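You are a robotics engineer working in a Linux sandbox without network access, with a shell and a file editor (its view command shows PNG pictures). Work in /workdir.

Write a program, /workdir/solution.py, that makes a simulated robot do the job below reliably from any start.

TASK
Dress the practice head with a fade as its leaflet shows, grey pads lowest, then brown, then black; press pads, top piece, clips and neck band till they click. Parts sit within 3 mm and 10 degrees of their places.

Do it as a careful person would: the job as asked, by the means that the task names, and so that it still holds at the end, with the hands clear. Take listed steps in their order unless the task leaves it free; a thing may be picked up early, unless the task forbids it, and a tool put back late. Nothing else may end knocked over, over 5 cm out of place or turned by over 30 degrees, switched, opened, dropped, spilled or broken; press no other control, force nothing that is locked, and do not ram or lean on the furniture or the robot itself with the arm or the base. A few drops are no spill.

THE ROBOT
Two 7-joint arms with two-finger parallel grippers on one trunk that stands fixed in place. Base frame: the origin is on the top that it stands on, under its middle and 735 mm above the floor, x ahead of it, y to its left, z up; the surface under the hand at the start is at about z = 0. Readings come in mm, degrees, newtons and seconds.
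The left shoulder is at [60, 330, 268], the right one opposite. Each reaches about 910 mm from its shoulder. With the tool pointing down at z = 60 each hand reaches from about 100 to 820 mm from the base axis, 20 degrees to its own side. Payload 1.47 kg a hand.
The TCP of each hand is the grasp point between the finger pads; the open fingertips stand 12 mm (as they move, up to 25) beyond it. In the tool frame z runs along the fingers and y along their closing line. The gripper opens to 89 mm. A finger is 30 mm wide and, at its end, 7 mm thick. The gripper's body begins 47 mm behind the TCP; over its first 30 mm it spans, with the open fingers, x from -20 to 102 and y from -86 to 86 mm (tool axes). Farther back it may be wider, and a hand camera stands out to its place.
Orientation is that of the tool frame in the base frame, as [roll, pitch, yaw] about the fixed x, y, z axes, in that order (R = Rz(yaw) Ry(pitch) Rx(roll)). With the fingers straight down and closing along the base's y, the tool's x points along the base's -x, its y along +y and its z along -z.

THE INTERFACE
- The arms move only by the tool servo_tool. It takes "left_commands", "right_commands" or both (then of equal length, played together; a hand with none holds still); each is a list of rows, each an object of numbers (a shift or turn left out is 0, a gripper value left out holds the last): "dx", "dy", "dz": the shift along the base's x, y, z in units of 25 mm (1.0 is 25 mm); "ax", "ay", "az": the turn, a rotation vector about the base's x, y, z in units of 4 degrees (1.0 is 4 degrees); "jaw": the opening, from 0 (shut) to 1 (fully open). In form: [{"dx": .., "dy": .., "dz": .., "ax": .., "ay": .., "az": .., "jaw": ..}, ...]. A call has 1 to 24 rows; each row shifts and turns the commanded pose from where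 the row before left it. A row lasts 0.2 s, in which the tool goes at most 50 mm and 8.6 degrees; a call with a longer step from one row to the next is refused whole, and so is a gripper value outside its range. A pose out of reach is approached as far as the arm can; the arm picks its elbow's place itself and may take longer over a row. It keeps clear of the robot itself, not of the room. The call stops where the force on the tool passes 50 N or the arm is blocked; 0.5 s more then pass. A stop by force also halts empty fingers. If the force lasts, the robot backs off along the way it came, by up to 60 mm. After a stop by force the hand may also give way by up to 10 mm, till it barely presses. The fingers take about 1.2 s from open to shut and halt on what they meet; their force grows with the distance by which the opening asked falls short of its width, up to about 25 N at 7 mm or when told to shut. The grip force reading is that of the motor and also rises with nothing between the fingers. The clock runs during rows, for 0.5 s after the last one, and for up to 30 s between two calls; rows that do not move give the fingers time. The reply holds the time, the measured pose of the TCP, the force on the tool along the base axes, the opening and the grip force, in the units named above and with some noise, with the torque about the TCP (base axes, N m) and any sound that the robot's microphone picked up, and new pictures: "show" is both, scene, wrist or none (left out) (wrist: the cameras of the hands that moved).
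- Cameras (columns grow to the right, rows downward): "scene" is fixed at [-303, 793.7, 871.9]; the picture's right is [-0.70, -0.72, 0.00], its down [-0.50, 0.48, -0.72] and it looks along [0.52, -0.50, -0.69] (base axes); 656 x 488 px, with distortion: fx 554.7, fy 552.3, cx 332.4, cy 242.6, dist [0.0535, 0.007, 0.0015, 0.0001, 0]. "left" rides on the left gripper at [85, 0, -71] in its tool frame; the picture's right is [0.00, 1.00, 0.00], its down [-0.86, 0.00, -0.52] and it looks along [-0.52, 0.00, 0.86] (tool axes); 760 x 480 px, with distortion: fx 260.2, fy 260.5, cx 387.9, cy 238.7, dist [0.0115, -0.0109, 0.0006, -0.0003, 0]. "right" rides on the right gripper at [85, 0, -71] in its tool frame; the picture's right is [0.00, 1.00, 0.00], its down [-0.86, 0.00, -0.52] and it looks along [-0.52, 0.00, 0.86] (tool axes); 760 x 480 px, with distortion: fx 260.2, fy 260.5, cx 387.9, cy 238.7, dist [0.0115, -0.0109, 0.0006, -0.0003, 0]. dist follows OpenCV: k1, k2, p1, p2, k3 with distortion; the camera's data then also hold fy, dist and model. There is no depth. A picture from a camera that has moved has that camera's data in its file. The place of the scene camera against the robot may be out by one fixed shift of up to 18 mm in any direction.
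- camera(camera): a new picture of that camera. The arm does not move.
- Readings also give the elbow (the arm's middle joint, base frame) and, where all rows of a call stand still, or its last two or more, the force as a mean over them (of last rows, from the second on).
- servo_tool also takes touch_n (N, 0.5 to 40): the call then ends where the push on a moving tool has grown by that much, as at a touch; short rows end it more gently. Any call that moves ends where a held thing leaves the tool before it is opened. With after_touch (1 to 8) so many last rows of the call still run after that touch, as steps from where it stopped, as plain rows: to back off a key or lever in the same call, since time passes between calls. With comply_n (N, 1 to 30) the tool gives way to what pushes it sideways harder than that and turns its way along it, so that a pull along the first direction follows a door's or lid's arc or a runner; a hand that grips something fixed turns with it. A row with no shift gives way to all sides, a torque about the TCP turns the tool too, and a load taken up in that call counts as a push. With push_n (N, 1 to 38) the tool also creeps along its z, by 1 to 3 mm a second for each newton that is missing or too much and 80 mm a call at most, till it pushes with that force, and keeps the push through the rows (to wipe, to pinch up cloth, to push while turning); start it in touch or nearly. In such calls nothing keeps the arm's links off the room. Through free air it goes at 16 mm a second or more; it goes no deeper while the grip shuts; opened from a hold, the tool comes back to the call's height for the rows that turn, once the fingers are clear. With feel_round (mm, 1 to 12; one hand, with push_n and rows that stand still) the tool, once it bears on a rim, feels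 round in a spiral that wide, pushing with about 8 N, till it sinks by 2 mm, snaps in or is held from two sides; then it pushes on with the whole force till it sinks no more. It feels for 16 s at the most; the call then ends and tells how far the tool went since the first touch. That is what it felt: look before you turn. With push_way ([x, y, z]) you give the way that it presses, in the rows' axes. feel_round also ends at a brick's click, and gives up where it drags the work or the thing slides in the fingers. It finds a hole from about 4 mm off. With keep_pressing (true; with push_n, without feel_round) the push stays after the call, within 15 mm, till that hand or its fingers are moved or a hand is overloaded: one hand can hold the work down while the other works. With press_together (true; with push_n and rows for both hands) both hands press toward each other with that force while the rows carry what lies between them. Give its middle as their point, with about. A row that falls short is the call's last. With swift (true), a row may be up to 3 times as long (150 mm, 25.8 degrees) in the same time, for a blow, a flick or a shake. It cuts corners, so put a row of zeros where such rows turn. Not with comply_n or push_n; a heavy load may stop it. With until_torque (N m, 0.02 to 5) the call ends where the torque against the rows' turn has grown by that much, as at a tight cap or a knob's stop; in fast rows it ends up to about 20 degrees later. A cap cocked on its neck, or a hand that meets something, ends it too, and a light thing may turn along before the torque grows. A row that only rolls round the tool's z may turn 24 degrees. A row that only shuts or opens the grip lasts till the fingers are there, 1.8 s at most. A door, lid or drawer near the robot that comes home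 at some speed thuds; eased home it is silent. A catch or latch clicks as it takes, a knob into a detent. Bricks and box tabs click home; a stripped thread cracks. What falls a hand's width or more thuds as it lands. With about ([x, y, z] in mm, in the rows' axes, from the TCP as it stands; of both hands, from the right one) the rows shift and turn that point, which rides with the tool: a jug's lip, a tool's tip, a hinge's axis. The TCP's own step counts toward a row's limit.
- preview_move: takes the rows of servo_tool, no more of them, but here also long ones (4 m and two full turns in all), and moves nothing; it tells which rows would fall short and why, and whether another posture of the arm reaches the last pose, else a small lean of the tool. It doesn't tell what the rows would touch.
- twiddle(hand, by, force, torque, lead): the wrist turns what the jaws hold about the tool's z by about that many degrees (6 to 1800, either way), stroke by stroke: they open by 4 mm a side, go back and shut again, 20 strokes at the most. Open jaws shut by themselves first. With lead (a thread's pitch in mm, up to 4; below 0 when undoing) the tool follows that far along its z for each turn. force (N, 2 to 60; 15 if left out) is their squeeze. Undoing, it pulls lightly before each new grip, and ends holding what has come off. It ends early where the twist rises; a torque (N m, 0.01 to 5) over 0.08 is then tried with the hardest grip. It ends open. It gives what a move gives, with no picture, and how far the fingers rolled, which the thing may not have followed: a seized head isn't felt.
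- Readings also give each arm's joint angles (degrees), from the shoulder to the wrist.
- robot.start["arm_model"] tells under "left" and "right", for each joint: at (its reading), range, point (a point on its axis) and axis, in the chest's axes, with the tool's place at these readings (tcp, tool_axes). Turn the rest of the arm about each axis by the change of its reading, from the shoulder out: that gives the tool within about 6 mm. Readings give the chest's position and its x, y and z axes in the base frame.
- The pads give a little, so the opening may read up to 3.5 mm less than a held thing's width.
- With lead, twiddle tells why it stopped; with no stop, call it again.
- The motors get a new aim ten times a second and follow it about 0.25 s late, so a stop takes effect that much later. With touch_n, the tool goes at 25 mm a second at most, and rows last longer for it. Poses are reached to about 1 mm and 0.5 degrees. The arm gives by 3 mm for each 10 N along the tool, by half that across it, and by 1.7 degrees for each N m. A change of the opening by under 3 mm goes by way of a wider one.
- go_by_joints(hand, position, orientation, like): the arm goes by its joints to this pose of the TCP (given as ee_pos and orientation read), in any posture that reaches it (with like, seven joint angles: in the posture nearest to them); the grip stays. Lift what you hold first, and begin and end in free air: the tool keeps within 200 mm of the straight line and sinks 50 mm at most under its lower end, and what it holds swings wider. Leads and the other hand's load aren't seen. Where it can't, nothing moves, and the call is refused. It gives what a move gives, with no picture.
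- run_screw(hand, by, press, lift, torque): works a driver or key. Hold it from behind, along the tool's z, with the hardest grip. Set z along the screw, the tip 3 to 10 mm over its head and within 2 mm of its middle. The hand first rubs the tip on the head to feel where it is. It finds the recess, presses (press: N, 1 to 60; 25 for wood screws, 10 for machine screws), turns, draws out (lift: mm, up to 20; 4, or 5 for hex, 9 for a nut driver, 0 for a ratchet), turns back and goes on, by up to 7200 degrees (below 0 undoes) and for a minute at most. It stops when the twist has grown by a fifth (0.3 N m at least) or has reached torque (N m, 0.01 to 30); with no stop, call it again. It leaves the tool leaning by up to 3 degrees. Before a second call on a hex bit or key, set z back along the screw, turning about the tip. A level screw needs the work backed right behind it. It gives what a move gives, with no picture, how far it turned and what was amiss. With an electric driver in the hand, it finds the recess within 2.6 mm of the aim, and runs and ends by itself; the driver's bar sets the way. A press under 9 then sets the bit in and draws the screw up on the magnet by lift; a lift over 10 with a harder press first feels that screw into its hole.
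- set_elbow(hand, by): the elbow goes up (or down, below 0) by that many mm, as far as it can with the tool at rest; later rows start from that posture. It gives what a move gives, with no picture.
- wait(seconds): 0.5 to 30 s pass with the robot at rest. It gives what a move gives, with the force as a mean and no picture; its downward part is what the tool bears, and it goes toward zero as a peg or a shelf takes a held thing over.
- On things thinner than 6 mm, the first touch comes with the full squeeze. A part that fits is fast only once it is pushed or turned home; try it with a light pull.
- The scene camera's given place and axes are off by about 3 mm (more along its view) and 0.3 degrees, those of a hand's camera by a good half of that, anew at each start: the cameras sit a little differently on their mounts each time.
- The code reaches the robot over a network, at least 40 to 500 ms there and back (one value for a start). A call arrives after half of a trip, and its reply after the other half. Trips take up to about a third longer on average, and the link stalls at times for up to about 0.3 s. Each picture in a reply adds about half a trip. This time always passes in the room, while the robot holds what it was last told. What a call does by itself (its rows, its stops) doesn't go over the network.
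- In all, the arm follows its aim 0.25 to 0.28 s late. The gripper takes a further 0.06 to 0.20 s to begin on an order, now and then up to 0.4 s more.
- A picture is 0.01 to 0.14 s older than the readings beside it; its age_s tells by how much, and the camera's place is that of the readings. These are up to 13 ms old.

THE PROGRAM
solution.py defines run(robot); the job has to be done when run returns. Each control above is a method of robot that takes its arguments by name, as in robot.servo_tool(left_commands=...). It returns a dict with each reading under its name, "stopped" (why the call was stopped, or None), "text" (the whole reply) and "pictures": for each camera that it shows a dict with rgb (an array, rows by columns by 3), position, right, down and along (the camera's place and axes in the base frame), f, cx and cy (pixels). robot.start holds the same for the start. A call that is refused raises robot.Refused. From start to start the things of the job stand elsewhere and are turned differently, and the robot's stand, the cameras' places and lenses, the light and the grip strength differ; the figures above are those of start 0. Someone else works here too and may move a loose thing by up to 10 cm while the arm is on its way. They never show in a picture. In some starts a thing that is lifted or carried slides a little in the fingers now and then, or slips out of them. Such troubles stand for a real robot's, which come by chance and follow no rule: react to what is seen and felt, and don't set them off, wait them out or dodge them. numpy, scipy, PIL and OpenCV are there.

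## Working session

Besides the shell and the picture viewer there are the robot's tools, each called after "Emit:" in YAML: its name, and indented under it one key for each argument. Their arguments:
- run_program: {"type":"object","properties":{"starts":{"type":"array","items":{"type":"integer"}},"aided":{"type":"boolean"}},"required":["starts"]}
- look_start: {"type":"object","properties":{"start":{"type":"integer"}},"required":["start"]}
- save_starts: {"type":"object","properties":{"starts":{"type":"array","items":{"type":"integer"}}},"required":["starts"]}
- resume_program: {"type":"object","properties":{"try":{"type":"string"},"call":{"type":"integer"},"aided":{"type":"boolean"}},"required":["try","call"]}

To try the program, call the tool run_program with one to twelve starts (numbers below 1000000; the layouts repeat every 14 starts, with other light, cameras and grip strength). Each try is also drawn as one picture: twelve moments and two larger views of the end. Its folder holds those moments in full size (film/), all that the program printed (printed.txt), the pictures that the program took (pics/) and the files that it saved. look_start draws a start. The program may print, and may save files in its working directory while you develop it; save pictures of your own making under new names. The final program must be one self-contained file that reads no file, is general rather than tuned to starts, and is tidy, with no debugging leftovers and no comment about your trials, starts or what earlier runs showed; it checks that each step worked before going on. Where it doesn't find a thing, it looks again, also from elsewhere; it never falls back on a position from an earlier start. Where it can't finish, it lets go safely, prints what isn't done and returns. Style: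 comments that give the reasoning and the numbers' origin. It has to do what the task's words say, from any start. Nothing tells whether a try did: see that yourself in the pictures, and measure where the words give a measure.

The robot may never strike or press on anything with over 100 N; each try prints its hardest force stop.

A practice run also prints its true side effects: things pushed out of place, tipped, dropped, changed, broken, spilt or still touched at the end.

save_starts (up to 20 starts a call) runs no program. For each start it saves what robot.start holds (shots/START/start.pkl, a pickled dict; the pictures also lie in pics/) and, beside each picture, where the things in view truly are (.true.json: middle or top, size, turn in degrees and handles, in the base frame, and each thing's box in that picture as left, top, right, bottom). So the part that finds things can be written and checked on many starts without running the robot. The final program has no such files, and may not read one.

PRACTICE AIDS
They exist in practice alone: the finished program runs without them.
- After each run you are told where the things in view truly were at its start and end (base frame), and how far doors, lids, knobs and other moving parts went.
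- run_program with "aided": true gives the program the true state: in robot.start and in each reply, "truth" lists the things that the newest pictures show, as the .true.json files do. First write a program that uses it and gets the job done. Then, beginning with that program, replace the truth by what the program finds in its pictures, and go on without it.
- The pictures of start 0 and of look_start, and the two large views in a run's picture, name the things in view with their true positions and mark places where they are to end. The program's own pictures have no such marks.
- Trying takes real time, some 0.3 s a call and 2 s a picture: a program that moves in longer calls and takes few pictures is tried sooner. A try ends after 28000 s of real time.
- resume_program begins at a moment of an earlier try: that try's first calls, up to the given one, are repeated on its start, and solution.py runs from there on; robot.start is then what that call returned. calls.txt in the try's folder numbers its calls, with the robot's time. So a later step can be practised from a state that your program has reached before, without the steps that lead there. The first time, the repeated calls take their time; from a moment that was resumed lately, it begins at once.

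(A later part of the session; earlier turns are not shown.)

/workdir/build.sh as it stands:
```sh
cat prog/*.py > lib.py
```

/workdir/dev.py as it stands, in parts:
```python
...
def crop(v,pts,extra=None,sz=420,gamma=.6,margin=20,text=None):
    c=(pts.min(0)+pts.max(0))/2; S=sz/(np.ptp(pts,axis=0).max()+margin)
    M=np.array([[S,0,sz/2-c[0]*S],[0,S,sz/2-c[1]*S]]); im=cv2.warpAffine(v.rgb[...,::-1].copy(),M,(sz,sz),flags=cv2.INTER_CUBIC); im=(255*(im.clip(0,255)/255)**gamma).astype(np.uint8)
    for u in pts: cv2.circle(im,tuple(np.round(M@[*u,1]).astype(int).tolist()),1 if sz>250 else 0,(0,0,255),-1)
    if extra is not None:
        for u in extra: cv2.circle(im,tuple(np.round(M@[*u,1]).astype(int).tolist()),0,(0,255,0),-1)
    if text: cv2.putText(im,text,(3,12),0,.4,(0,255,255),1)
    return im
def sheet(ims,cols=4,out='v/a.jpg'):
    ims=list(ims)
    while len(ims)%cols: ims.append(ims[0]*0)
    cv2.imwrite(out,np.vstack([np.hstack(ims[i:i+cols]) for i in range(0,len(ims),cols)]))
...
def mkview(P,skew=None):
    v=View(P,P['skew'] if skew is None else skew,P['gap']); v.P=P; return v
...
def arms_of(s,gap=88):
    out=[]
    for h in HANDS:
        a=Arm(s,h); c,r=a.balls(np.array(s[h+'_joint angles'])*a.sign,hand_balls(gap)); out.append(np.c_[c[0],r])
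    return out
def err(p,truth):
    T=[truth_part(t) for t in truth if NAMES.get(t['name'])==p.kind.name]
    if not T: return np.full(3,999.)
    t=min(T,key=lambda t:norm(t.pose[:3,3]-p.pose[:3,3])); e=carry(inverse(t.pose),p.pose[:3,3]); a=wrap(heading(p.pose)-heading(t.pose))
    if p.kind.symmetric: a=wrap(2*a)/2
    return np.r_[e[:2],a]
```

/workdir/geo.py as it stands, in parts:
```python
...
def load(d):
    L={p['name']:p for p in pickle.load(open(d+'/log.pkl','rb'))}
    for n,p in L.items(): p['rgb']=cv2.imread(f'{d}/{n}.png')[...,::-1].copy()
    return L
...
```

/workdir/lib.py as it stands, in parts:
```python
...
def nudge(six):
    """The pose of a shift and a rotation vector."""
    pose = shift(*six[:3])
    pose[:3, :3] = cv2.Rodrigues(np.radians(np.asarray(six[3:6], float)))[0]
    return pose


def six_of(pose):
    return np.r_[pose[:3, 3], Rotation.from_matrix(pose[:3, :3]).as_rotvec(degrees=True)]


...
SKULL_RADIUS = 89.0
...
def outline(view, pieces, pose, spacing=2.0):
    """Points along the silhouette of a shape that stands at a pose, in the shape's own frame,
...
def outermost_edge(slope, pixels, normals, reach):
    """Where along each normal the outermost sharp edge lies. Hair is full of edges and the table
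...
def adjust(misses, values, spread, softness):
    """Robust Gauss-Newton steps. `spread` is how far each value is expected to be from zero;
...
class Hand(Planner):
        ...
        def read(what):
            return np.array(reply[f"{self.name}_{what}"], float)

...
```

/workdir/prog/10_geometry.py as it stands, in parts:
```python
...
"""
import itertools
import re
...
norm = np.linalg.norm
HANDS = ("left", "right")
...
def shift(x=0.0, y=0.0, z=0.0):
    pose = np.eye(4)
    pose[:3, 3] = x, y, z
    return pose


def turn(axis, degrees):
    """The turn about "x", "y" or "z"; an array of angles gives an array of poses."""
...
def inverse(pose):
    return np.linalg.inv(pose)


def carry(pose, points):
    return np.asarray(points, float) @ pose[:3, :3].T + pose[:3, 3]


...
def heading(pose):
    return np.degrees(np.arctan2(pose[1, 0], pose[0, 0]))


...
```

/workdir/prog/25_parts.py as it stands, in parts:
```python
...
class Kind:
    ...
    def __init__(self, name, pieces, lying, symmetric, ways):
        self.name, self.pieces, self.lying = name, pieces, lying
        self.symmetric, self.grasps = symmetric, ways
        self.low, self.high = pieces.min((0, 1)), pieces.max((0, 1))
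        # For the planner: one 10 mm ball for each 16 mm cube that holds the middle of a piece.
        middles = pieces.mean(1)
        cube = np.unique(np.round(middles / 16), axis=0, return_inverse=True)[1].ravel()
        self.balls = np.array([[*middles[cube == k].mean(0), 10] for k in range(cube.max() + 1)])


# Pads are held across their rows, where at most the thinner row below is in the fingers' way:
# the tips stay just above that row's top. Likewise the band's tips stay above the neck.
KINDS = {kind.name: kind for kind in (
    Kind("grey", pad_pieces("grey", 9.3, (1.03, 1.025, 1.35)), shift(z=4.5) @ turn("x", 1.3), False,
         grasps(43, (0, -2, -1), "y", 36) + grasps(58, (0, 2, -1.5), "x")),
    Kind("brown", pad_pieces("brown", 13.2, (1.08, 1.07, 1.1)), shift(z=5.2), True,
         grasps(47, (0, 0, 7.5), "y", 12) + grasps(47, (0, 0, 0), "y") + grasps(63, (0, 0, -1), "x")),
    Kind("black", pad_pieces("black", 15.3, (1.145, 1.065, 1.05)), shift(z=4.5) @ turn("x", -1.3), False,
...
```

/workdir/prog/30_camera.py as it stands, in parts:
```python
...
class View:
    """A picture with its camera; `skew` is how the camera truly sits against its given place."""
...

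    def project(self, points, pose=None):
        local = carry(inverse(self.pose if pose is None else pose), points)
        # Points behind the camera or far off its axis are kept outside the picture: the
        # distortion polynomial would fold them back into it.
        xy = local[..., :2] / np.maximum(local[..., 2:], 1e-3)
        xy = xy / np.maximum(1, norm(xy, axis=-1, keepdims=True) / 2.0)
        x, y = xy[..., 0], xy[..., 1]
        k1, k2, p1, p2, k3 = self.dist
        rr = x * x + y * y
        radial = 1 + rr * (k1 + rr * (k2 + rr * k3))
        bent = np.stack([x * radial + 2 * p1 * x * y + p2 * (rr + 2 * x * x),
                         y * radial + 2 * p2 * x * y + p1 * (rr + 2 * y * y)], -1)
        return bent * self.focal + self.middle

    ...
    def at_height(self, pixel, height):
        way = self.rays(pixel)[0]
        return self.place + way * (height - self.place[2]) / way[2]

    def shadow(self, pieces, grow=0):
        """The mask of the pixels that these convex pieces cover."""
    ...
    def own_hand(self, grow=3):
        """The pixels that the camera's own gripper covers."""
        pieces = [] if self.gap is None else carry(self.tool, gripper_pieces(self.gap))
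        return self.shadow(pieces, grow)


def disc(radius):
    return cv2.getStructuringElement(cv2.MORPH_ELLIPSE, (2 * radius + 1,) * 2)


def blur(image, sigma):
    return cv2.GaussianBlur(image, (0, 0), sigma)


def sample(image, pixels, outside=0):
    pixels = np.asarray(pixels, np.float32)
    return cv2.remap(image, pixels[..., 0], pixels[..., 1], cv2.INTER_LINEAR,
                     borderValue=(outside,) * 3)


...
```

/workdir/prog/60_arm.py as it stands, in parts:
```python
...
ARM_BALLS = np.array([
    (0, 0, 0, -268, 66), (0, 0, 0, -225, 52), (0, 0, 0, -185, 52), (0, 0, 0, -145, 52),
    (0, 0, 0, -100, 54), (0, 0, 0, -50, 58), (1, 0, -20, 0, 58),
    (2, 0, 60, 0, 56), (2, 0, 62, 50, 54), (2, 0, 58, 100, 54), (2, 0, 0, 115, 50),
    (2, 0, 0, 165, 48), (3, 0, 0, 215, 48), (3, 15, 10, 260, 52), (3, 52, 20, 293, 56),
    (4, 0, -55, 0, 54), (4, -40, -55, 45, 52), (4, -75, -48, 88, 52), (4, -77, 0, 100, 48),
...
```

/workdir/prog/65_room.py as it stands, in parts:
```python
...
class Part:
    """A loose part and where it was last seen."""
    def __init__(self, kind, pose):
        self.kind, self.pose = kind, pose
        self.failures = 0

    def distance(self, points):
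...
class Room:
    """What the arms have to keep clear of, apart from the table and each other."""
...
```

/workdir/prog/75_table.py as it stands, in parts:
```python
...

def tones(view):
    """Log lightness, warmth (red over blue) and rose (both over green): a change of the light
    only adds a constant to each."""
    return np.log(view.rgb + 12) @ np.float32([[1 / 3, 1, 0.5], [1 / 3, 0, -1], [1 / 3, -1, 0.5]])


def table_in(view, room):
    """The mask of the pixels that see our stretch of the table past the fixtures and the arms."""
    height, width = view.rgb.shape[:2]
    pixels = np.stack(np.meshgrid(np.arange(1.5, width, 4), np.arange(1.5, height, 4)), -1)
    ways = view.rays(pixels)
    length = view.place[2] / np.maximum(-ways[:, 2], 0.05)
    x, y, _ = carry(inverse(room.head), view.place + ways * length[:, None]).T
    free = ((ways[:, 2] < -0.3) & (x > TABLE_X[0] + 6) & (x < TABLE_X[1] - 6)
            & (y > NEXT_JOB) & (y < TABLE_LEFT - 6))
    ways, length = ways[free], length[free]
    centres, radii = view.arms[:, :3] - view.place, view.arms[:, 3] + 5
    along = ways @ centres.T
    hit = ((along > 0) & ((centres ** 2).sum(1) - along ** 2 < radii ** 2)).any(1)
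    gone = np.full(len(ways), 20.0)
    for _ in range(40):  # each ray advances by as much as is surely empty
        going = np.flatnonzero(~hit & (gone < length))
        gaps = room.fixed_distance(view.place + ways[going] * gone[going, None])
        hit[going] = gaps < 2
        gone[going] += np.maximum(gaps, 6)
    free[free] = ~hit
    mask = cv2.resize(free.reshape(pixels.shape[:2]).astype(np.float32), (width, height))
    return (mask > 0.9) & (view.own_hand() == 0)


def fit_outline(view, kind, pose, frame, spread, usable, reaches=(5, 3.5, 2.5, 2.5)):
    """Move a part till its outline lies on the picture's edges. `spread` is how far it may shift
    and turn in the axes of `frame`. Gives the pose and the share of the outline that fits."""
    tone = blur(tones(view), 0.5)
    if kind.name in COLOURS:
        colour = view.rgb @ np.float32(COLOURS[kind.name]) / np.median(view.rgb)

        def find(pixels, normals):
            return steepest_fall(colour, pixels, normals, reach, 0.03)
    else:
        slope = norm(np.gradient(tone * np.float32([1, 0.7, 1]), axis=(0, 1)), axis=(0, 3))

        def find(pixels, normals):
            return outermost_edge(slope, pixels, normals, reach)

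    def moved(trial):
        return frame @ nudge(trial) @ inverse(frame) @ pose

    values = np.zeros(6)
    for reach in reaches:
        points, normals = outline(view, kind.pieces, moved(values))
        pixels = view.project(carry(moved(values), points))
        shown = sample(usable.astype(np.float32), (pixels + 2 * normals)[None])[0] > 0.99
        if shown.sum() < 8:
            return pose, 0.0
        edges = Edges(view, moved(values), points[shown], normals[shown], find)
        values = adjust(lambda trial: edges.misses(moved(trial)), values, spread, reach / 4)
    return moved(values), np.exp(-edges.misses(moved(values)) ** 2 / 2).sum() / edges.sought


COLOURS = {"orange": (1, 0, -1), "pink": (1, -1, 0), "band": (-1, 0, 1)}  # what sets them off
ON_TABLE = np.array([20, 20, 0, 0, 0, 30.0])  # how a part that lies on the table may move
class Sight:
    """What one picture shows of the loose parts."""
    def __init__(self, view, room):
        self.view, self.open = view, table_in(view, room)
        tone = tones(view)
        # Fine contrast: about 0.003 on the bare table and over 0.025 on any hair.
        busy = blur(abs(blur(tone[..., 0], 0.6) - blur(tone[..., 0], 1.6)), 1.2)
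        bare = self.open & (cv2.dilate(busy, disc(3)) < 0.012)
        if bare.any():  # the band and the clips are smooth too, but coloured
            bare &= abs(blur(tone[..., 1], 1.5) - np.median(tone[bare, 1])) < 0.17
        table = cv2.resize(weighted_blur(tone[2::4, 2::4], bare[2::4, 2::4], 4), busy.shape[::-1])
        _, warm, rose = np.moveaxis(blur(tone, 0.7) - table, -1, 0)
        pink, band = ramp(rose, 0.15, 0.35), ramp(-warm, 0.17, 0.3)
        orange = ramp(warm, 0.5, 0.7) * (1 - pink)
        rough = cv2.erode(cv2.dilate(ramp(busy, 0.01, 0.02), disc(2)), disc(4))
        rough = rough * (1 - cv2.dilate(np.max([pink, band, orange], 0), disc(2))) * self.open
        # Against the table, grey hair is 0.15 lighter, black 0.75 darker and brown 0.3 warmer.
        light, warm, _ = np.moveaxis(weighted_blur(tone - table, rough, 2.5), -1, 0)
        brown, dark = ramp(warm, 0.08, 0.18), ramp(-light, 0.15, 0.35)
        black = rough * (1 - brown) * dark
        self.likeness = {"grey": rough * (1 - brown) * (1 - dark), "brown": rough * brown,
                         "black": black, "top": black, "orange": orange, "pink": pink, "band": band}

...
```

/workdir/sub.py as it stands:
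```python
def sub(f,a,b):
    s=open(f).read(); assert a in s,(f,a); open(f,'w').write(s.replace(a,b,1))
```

View /workdir/v/a.jpg

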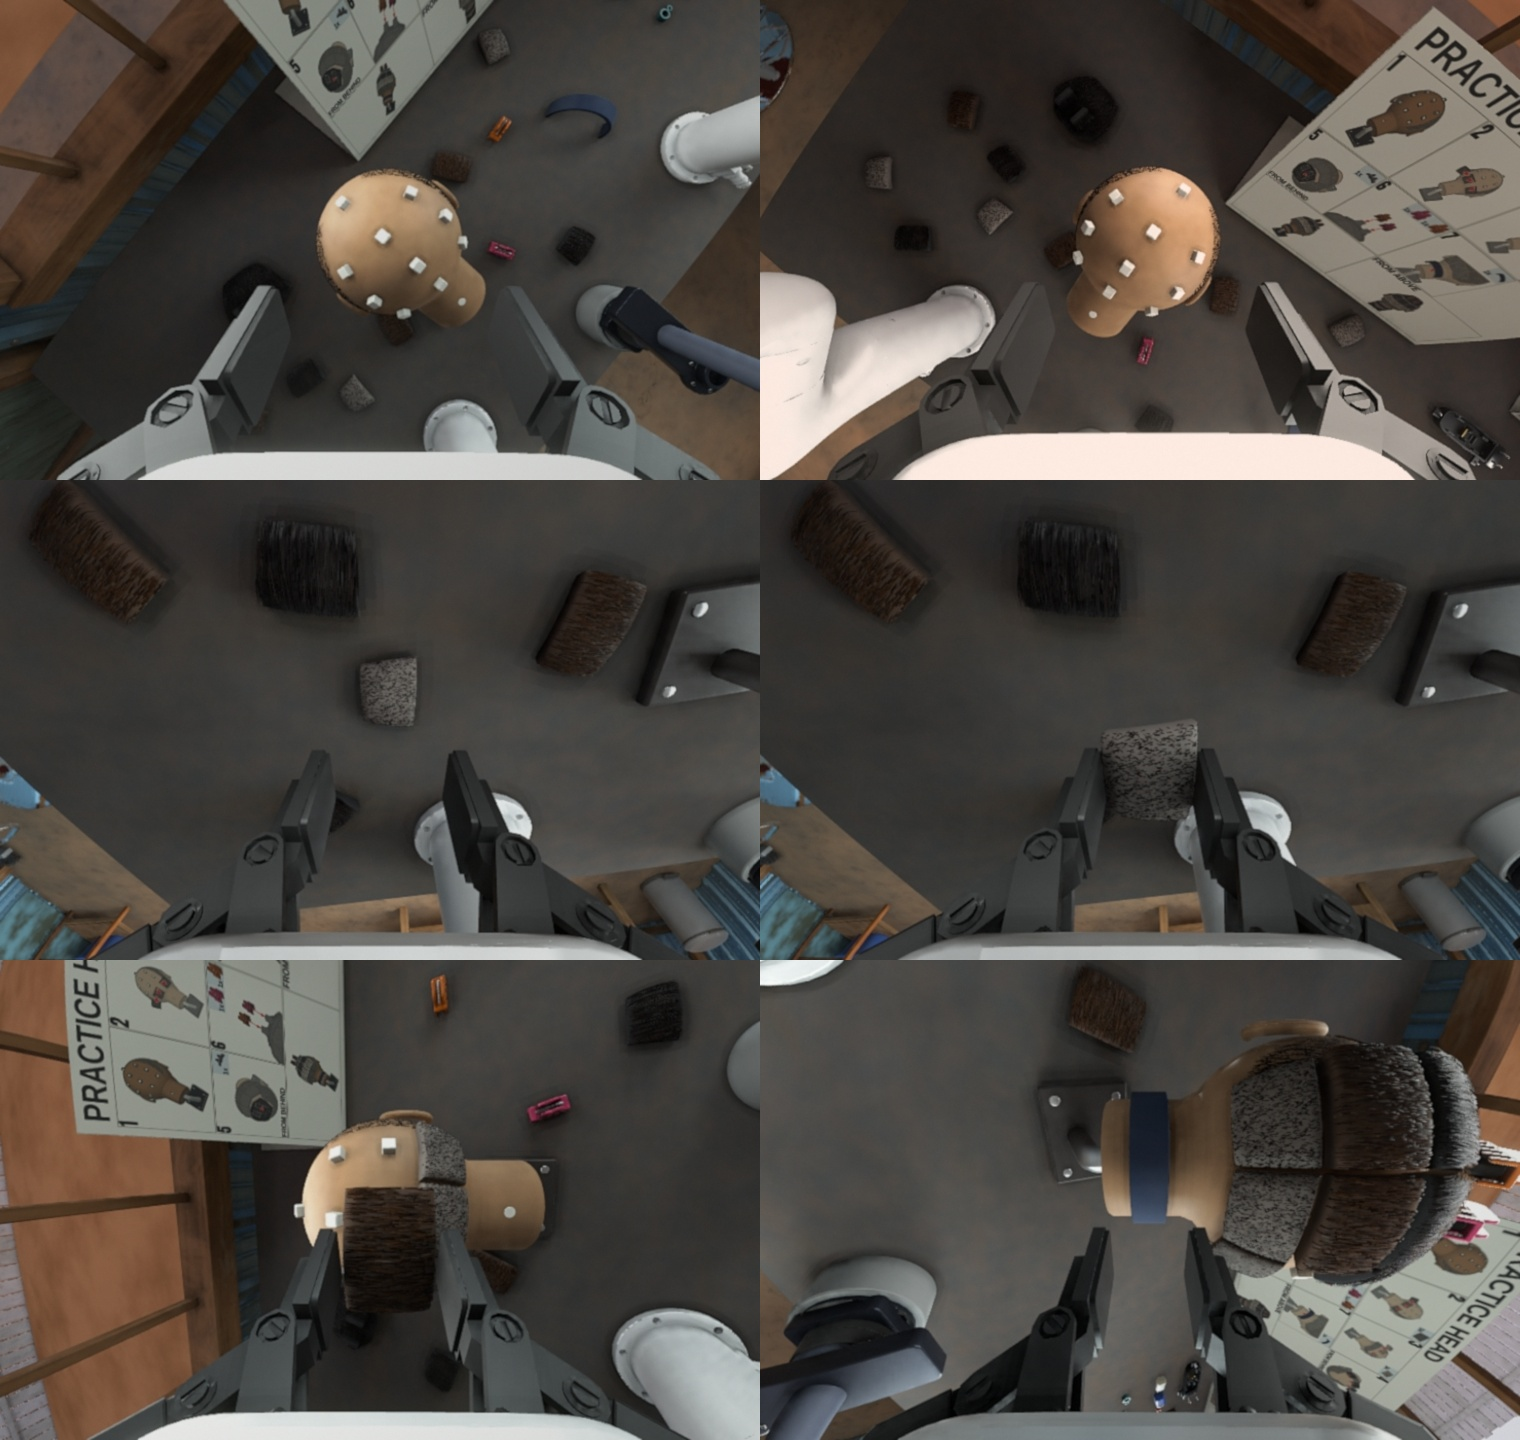

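View /workdir/start0/pics/000_scene.png

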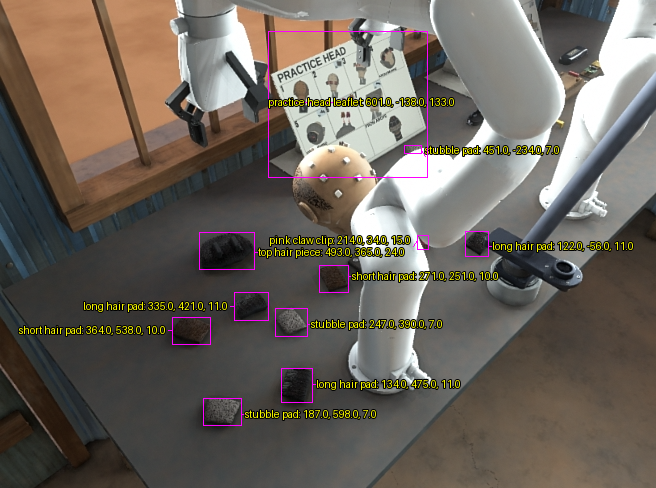

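```bash
cd /workdir && python3 - <<'EOF'
from sub import sub
s=open('prog/75_table.py').read()
i=s.index('        self.likeness = {"grey"')
s=s[:i]+'''        self.likeness = {"black": rough * (1 - brown) * dark, "brown": rough * brown,
                         "band": band, "orange": orange, "pink": pink,
                         "grey": rough * (1 - brown) * (1 - dark)}

    def shows(self, part):
        """False if the part's place is in plain view and it isn't there."""
        covered = self.view.shadow(carry(part.pose, part.kind.pieces)) > 0
        seen = covered & self.open
        return (seen.sum() < 30 + 0.5 * covered.sum()
                or self.likeness[part.kind.colour][seen].mean() > 0.4)

    def parts(self):
        """The parts in the picture: each blob of a colour, the largest first, is given to the
        kind that explains it best."""
        found, unexplained = [], self.open.copy()
        for colour, like in self.likeness.items():
            kinds = [kind for kind in KINDS.values() if kind.colour == colour]
            smallest = 0.2 * min(np.prod((kind.high - kind.low)[:2]) for kind in kinds)
            blobs = blur(like, 1.0) > 0.5
            for _ in range(8):
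                _, labels, stats, middles = cv2.connectedComponentsWithStats(
                    (blobs & unexplained).astype(np.uint8))
                areas = [pixels * self.scale(middle) ** 2
                         for pixels, middle in zip(stats[1:, 4], middles[1:])]
                if max(areas, default=0) < smallest:
                    break
                blob = 1 + int(np.argmax(areas))
                part = max((self.match(kind, like * unexplained, middles[blob],
                                       stats[blob, 2:4].max() // 2) for kind in kinds),
                           key=lambda match: match.overlap)
                covered = self.view.shadow(carry(part.pose, part.kind.pieces), 3) > 0
                if part.overlap > 0.5:
                    found.append(self.settle(part))
                    unexplained &= ~covered
                else:
                    blobs &= labels != blob
        return found

    def scale(self, pixel):
        """The mm that one pixel spans on the table."""
        place = self.view.at_height(pixel, 10)
        return carry(inverse(self.view.pose), place)[2] / self.view.focal[0]

    def match(self, kind, like, pixel, play):
        """The part within `play` pixels whose silhouette overlaps best with its likeness."""
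        view, best = self.view, Part(kind, None)
        place = view.at_height(pixel, kind.lying_at((0, 0), 0)[2] @ np.r_[kind.middle, 1])
        half = int(min(0.75 * norm(kind.high - kind.low) / self.scale(pixel), 200)) + 6
        corner = np.round(pixel) - half

        def window(image):
            move = np.c_[np.eye(2), play - corner]
            return cv2.warpAffine(image.astype(np.float32), move, (2 * (half + play),) * 2)

        # A hidden pixel counts a little against a pose, so that no part is put out of sight.
        like, counted = window(like), 0.3 + 0.7 * window(self.open)
        for yaw in range(0, 180 if kind.symmetric else 360, 12):
            stamp = np.zeros((2 * half,) * 2, np.float32)
            for piece in view.project(carry(kind.lying_at(place, yaw), kind.pieces)) - corner:
                cv2.fillConvexPoly(stamp, cv2.convexHull(np.round(piece).astype(np.int32)), 1)
            ring = cv2.dilate(stamp, disc(2 + half // 10)) - stamp
            inside, area, outside = (cv2.matchTemplate(image, mask, cv2.TM_CCORR) for image, mask
                                     in ((like, stamp), (counted, stamp), (like, ring)))
            _, overlap, _, at = cv2.minMaxLoc(inside / (area + 1.5 * outside + 1))
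            if overlap > best.overlap:
                best.pose = kind.lying_at(view.at_height(pixel + at - play, place[2]), yaw)
                best.overlap = overlap
        return best

    def settle(self, part):
        """Let the outline settle a part's pose, and which of its ends is the wide one."""
        kind, middle = part.kind, part.place
        fits = sorted((fit_outline(self.view, kind, kind.lying_at(middle, heading(part.pose) + end),
                                   shift(*middle), ON_TABLE, self.open)
                       for end in ((0,) if kind.symmetric else (0, 180))), key=lambda fit: -fit[1])
        part.pose, part.fit = fits[0]
        part.lead = 1.0 if kind.symmetric else part.fit - fits[1][1]
        part.trust = part.overlap + 0.3 * part.fit - norm(middle - self.view.place) / 2000
        return part
'''
s=s.replace("        black = rough * (1 - brown) * dark\n","")
s=s.replace('''    tone = blur(tones(view), 0.5)
    if kind.name in COLOURS:
        colour = view.rgb @ np.float32(COLOURS[kind.name]) / np.median(view.rgb)
''','''    if kind.name in COLOURS:
        colour = view.rgb @ np.float32(COLOURS[kind.name]) / np.median(view.rgb[::4, ::4])
''').replace('''        slope = norm(np.gradient(tone * np.float32([1, 0.7, 1]), axis=(0, 1)), axis=(0, 3))

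        def find(pixels, normals):
            return outermost_edge(slope, pixels, normals, reach)''','''        def find(pixels, normals):
            return outermost_edge(view.slope, pixels, normals, reach)''')
i=s.index('def tones(view)'); j=s.index('def table_in')
s=s[:i]+s[j:]
s=s.replace('tone = tones(view)','tone = view.tones')
open('prog/75_table.py','w').write(s)
sub('prog/30_camera.py','''    def project(self''','''    @functools.cached_property
    def tones(self):
        """Log lightness, warmth (red over blue) and rose (both over green): a change of the light
        only adds a constant to each."""
        mix = np.float32([[1 / 3, 1, 0.5], [1 / 3, 0, -1], [1 / 3, -1, 0.5]])
        return np.log(self.rgb + 12) @ mix

    @functools.cached_property
    def slope(self):
        """How fast the tones change at each pixel."""
        tones = blur(self.tones, 0.5) * np.float32([1, 0.7, 1])
        return norm(np.gradient(tones, axis=(0, 1)), axis=(0, 3))

    @functools.cached_property
    def detail(self):
        """The lightness without its shading and without most of the camera's grain."""
        return blur(self.tones[..., 0], 0.6) - blur(self.tones[..., 0], 1.6)

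    def project(self''')
sub('prog/75_table.py','blur(abs(blur(tone[..., 0], 0.6) - blur(tone[..., 0], 1.6)), 1.2)','blur(abs(view.detail), 1.2)')
sub('prog/10_geometry.py','import itertools','import functools\nimport itertools')
sub('prog/25_parts.py','''        self.low, self.high = pieces.min((0, 1)), pieces.max((0, 1))
''','''        self.colour = "black" if name == "top" else name
        self.low, self.high = pieces.min((0, 1)), pieces.max((0, 1))
        self.middle = (self.low + self.high) / 2
''')
sub('prog/25_parts.py','''cube.max() + 1)])
''','''cube.max() + 1)])

    def lying_at(self, place, yaw):
        """The part's pose when it lies on the table with its middle over a place."""
        pose = turn("z", yaw) @ self.lying
        return shift(*(place[:2] - carry(pose, self.middle)[:2])) @ pose
''')
sub('prog/65_room.py','''        self.failures = 0
''','''        self.overlap = -1.0  # of its silhouette with its colour, 0.7 to 0.9 for a true part
        self.fit = 0.0  # the share of its outline that lay on edges
        self.lead = 0.0  # by how much that was more than with the part turned end for end
        self.trust = 0.0  # all that together with how near the camera was

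    @property
    def place(self):
        return carry(self.pose, self.kind.middle)
''')
sub('prog/60_arm.py','''    (0, 0, 0, -100, 54),''','''    (0, -68, 0, -238, 28), (0, 0, 0, -100, 54),''')
EOF
sh build.sh
cat > t_det.py <<'EOF'
from dev import *
import sys
H=pickle.load(open('heads.pkl','rb')); LF=pickle.load(open('leaflets.pkl','rb')); ims=[]; E={}
def one(tag,v,room,truth):
    t=time.time(); S=Sight(v,room); t1=time.time()-t
    im=(255*(v.rgb[...,::-1]/255)**.7*(.45+.55*S.open[...,None])).astype(np.uint8).copy(); anybad=False
    for p in S.parts():
        kind=p.kind; e=err(p,truth); bad=norm(e[:2])>9 or abs(e[2])>12; anybad|=bad
        if bad: print(tag,kind.name,p.pose[:2,3].round(),e.round(),'ov %.2f fit %.2f lead %.2f d %d tr %.2f'%(p.overlap,p.fit,p.lead,norm(p.pose[:3,3]-v.place),p.trust))
        else: E.setdefault(kind.name,[]).append([p.overlap,p.fit,p.lead,p.trust,norm(e[:2]),abs(e[2])])
        c,_=cv2.findContours(v.shadow(carry(p.pose,kind.pieces),1),cv2.RETR_LIST,cv2.CHAIN_APPROX_NONE); cv2.drawContours(im,c,-1,(0,0,255) if bad else (0,255,0),1)
    if anybad: ims.append(im)
    return t1,time.time()-t
if sys.argv[1]=='r':
    L=geo.load('runs/009_start0'); s=pickle.load(open(f'shots/0/start.pkl','rb')); A=arms_of(s); room=Room(); room.head=H[0][0]; room.leaflet=LF[0]
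    for n,P in L.items():
        if n.startswith('cal') or n.endswith('pre'):
            v=mkview(P); v.arms=np.r_[A[0][:8],A[1][:8]]; t=one(n,v,room,H[0][1])
else:
  for k in map(int,sys.argv[1:]):
    s=pickle.load(open(f'shots/{k}/start.pkl','rb')); room=Room(); room.head=H[k][0]; room.leaflet=LF[k]; A=arms_of(s); got=set()
    for i,h in enumerate(HANDS):
        v=View(s['pictures'][h],gap=88); v.arms=np.r_[A[i][:len(ARM_BALLS)-3],A[1-i]]; t=one(f'{k}{h}',v,room,H[k][1])
print(t)
for n,e in E.items(): print(n,len(e),np.percentile(e,10,axis=0),np.median(e,0))
sheet(ims[:6],2)
EOF
python3 t_det.py r
```

```text
cal_left0 black [487. 396.] [-18. 156.  65.] ov 0.69 fit 0.57 lead 0.19 d 586 tr 0.57
cal_left1 black [520. 371.] [  -3.  194. -171.] ov 0.64 fit 0.54 lead 0.01 d 533 tr 0.54
cal_left1 brown [269. 254.] [ 3. -2. 13.] ov 0.69 fit 0.55 lead 1.00 d 485 tr 0.61
cal_left2 black [125. -50.] [ -5.   5. -99.] ov 0.83 fit 0.58 lead 0.02 d 608 tr 0.69
cal_left3 black [470. 335.] [ 46. 156. -79.] ov 0.70 fit 0.51 lead 0.11 d 432 tr 0.64
cal_left3 pink [204.  35.] [-4. -9. 56.] ov 0.57 fit 0.72 lead 1.00 d 518 tr 0.53
cal_right1 brown [273. 252.] [-1. -1. 13.] ov 0.68 fit 0.66 lead 1.00 d 483 tr 0.64
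00grey_pre grey [181. 597.] [  6.  -4. 179.] ov 0.73 fit 0.46 lead 0.05 d 208 tr 0.76
00grey_pre grey [367. 514.] [ -97. -145. -147.] ov 0.51 fit 0.39 lead 0.15 d 220 tr 0.52
(0.09290122985839844, 0.23531150817871094)
black 21 [0.74 0.57 0.05 0.67 0.5  0.28] [0.8  0.71 0.18 0.76 1.96 0.69]
brown 17 [0.74 0.36 1.   0.64 0.57 0.22] [0.85 0.51 1.   0.74 1.67 1.21]
orange 7 [0.57 0.82 1.   0.64 0.86 0.19] [0.68 0.87 1.   0.74 2.54 1.02]
pink 7 [0.73 0.87 1.   0.76 1.15 0.28] [0.77 0.9  1.   0.81 1.47 0.42]
grey 18 [0.75 0.64 0.08 0.63 1.09 0.15] [0.81 0.75 0.22 0.73 2.47 0.64]
band 8 [0.71 0.85 1.   0.69 1.39 0.13] [0.81 0.91 1.   0.82 2.62 0.24]
top 7 [0.83 0.59 0.19 0.79 0.51 0.07] [0.85 0.67 0.23 0.81 1.36 1.34]
```

View /workdir/v/a.jpg

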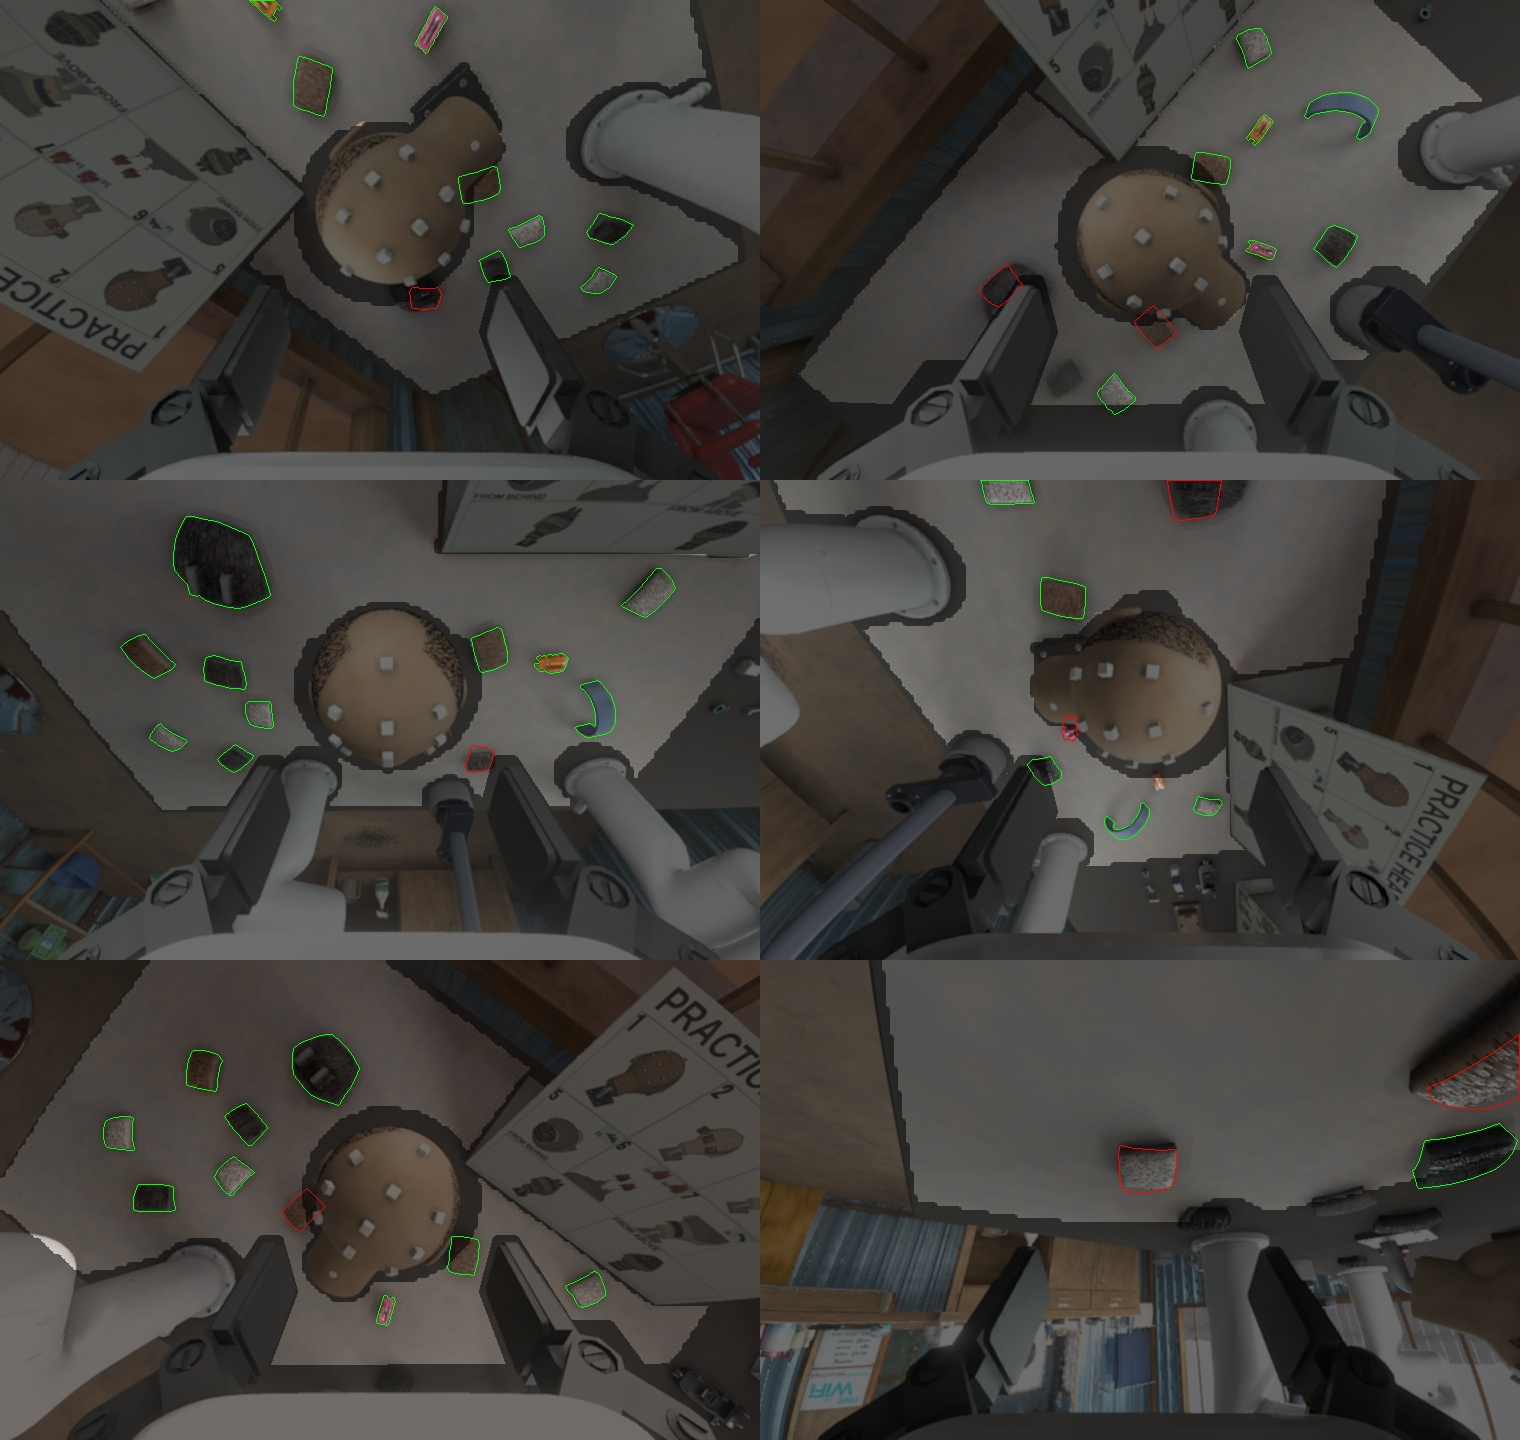

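```bash
cd /workdir && cat > prog/78_held.py <<'EOF'


# ----------------------------------------------------------------------- a part in the fingers

IN_FINGERS = np.array([4, 0.3, 4, 1.5, 10, 1.5])  # between flat pads it can only slide and pivot


def follow_hair(before, now, kind, held):
    """Where a piece of hair that lay at `held` in the tool frame lies in a later picture, from
    patches of its texture; and the share of the patches that agree."""
    half, play = 9, 30
    eye = carry(inverse(before.tool @ held), before.place)
    points = kind.pieces[:, 1::2].mean(1)
    outward, toward = points + [0, 0, SKULL_RADIUS], eye - points
    facing = (outward * toward).sum(1) > 0.25 * norm(outward, axis=1) * norm(toward, axis=1)
    hair = before.shadow(carry(before.tool @ held, kind.pieces)) & (1 - before.own_hand(1))
    pixels = before.project(carry(before.tool @ held, points))
    plain = facing & (sample(cv2.erode(hair, disc(half - 2)), pixels[None])[0] > 0)
    points, pixels = points[plain], pixels[plain]
    if len(points) < 4:
        return held, 0.0
    for pixel in pixels:
        patch, window = (cv2.getRectSubPix(view.detail, (2 * size + 1,) * 2, tuple(pixel))
                         for view, size in ((before, half), (now, half + play)))
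        likeness = cv2.resize(cv2.matchTemplate(window, patch, cv2.TM_CCOEFF_NORMED), None,
                              fx=5, fy=5, interpolation=cv2.INTER_CUBIC)
        pixel += (np.array(cv2.minMaxLoc(likeness)[3]) - 2) / 5 - play

    def misses(trial):
        return (now.project(carry(now.tool @ nudge(trial) @ held, points)) - pixels).ravel()

    values = np.zeros(6)
    for softness in (4, 2, 1, 0.5, 0.5):
        values = adjust(misses, values, IN_FINGERS, softness)
    return nudge(values) @ held, np.mean(norm(misses(values).reshape(-1, 2), axis=1) < 1.5)


class Hold:
    """A part in a hand. The first picture is taken while it still lies on the table, where its
    pose is known; later ones are compared with that to see how far it has slid."""

    def __init__(self, part, grasp, view):
        self.part, self.grasp, self.view = part, grasp, view
        self.first = self.pose = inverse(view.tool) @ part.pose

    def outlined(self, view, guess):
        pose, share = fit_outline(view, self.part.kind, view.tool @ guess, view.tool, IN_FINGERS,
                                  view.own_hand(1) == 0, (10, 7, 5, 3, 3))
        return inverse(view.tool) @ pose, share

    def update(self, view):
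        """Follow the part in a new picture. False if it isn't recognised."""
        if self.part.kind.name in COLOURS:
            (was, before), (now, share) = self.outlined(self.view, self.first), self.outlined(view, self.pose)
            pose, share = now @ inverse(was) @ self.first, share / max(before, 0.3)
        else:
            pose, share = follow_hair(self.view, view, self.part.kind, self.first)
        self.share = share  #DEV
        self.raw = six_of(pose @ inverse(self.first))  #DEV
        if share > 0.5:
            self.pose = pose
        return share > 0.5
EOF
sh build.sh
cat > t_hold.py <<'EOF'
from dev import *
L=geo.load('runs/009_start0'); ims=[]
for n,P in L.items():
    if n.endswith('held'):
        v=mkview(P); kind=KINDS[n[2:-5]]; H=Hold(Part(kind,v.tool@P['held']),None,v); w=mkview(L[n[:-4]+'over']); t=time.time()
        ok=H.update(w); print(n,ok,H.raw,round(H.share,2),round(time.time()-t,2))
        for u,p in ((v,H.first),(w,H.pose)):
            ims.append(crop(u,u.project(carry(u.tool@p,outline(u,kind.pieces,u.tool@p,4)[0])),sz=250,text=n))
sheet(ims,6)
EOF
python3 t_hold.py
```

```text
00grey_held True [-0.37  0.04  0.63 -0.4   1.01 -0.24] 0.83 0.03
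01grey_held True [0.08 0.03 0.01 0.05 0.01 0.  ] 1.0 0.02
02grey_held True [-0.13  0.04  0.22 -0.01 -0.14  0.  ] 1.0 0.02
03brown_held True [-0.1   0.12  0.25  0.25 -0.37 -0.03] 0.8 0.02
04brown_held True [-0.13  0.08  0.21  0.15  0.27  0.32] 0.79 0.02
06black_held False [ 0.53  0.02 -0.99 -0.49  0.75 -0.6 ] 0.35 0.02
07black_held True [ 1.1  -0.23 -1.47 -0.21  0.95  0.04] 0.65 0.02
08black_held True [ 0.66  0.11 -0.94  0.26  0.59  0.31] 0.88 0.02
09top_held True [ 0.02 -0.06  0.21 -0.05  0.27  0.02] 0.65 0.02
10orange_held True [ 0.01  0.16  0.42  0.29 -0.03 -0.23] 0.95 0.03
11pink_held True [-0.01 -0.    0.42  0.37 -0.08 -0.1 ] 0.97 0.03
12band_held True [-0.6  -0.06 -0.66 -0.02  0.37  0.23] 1.01 0.03
```

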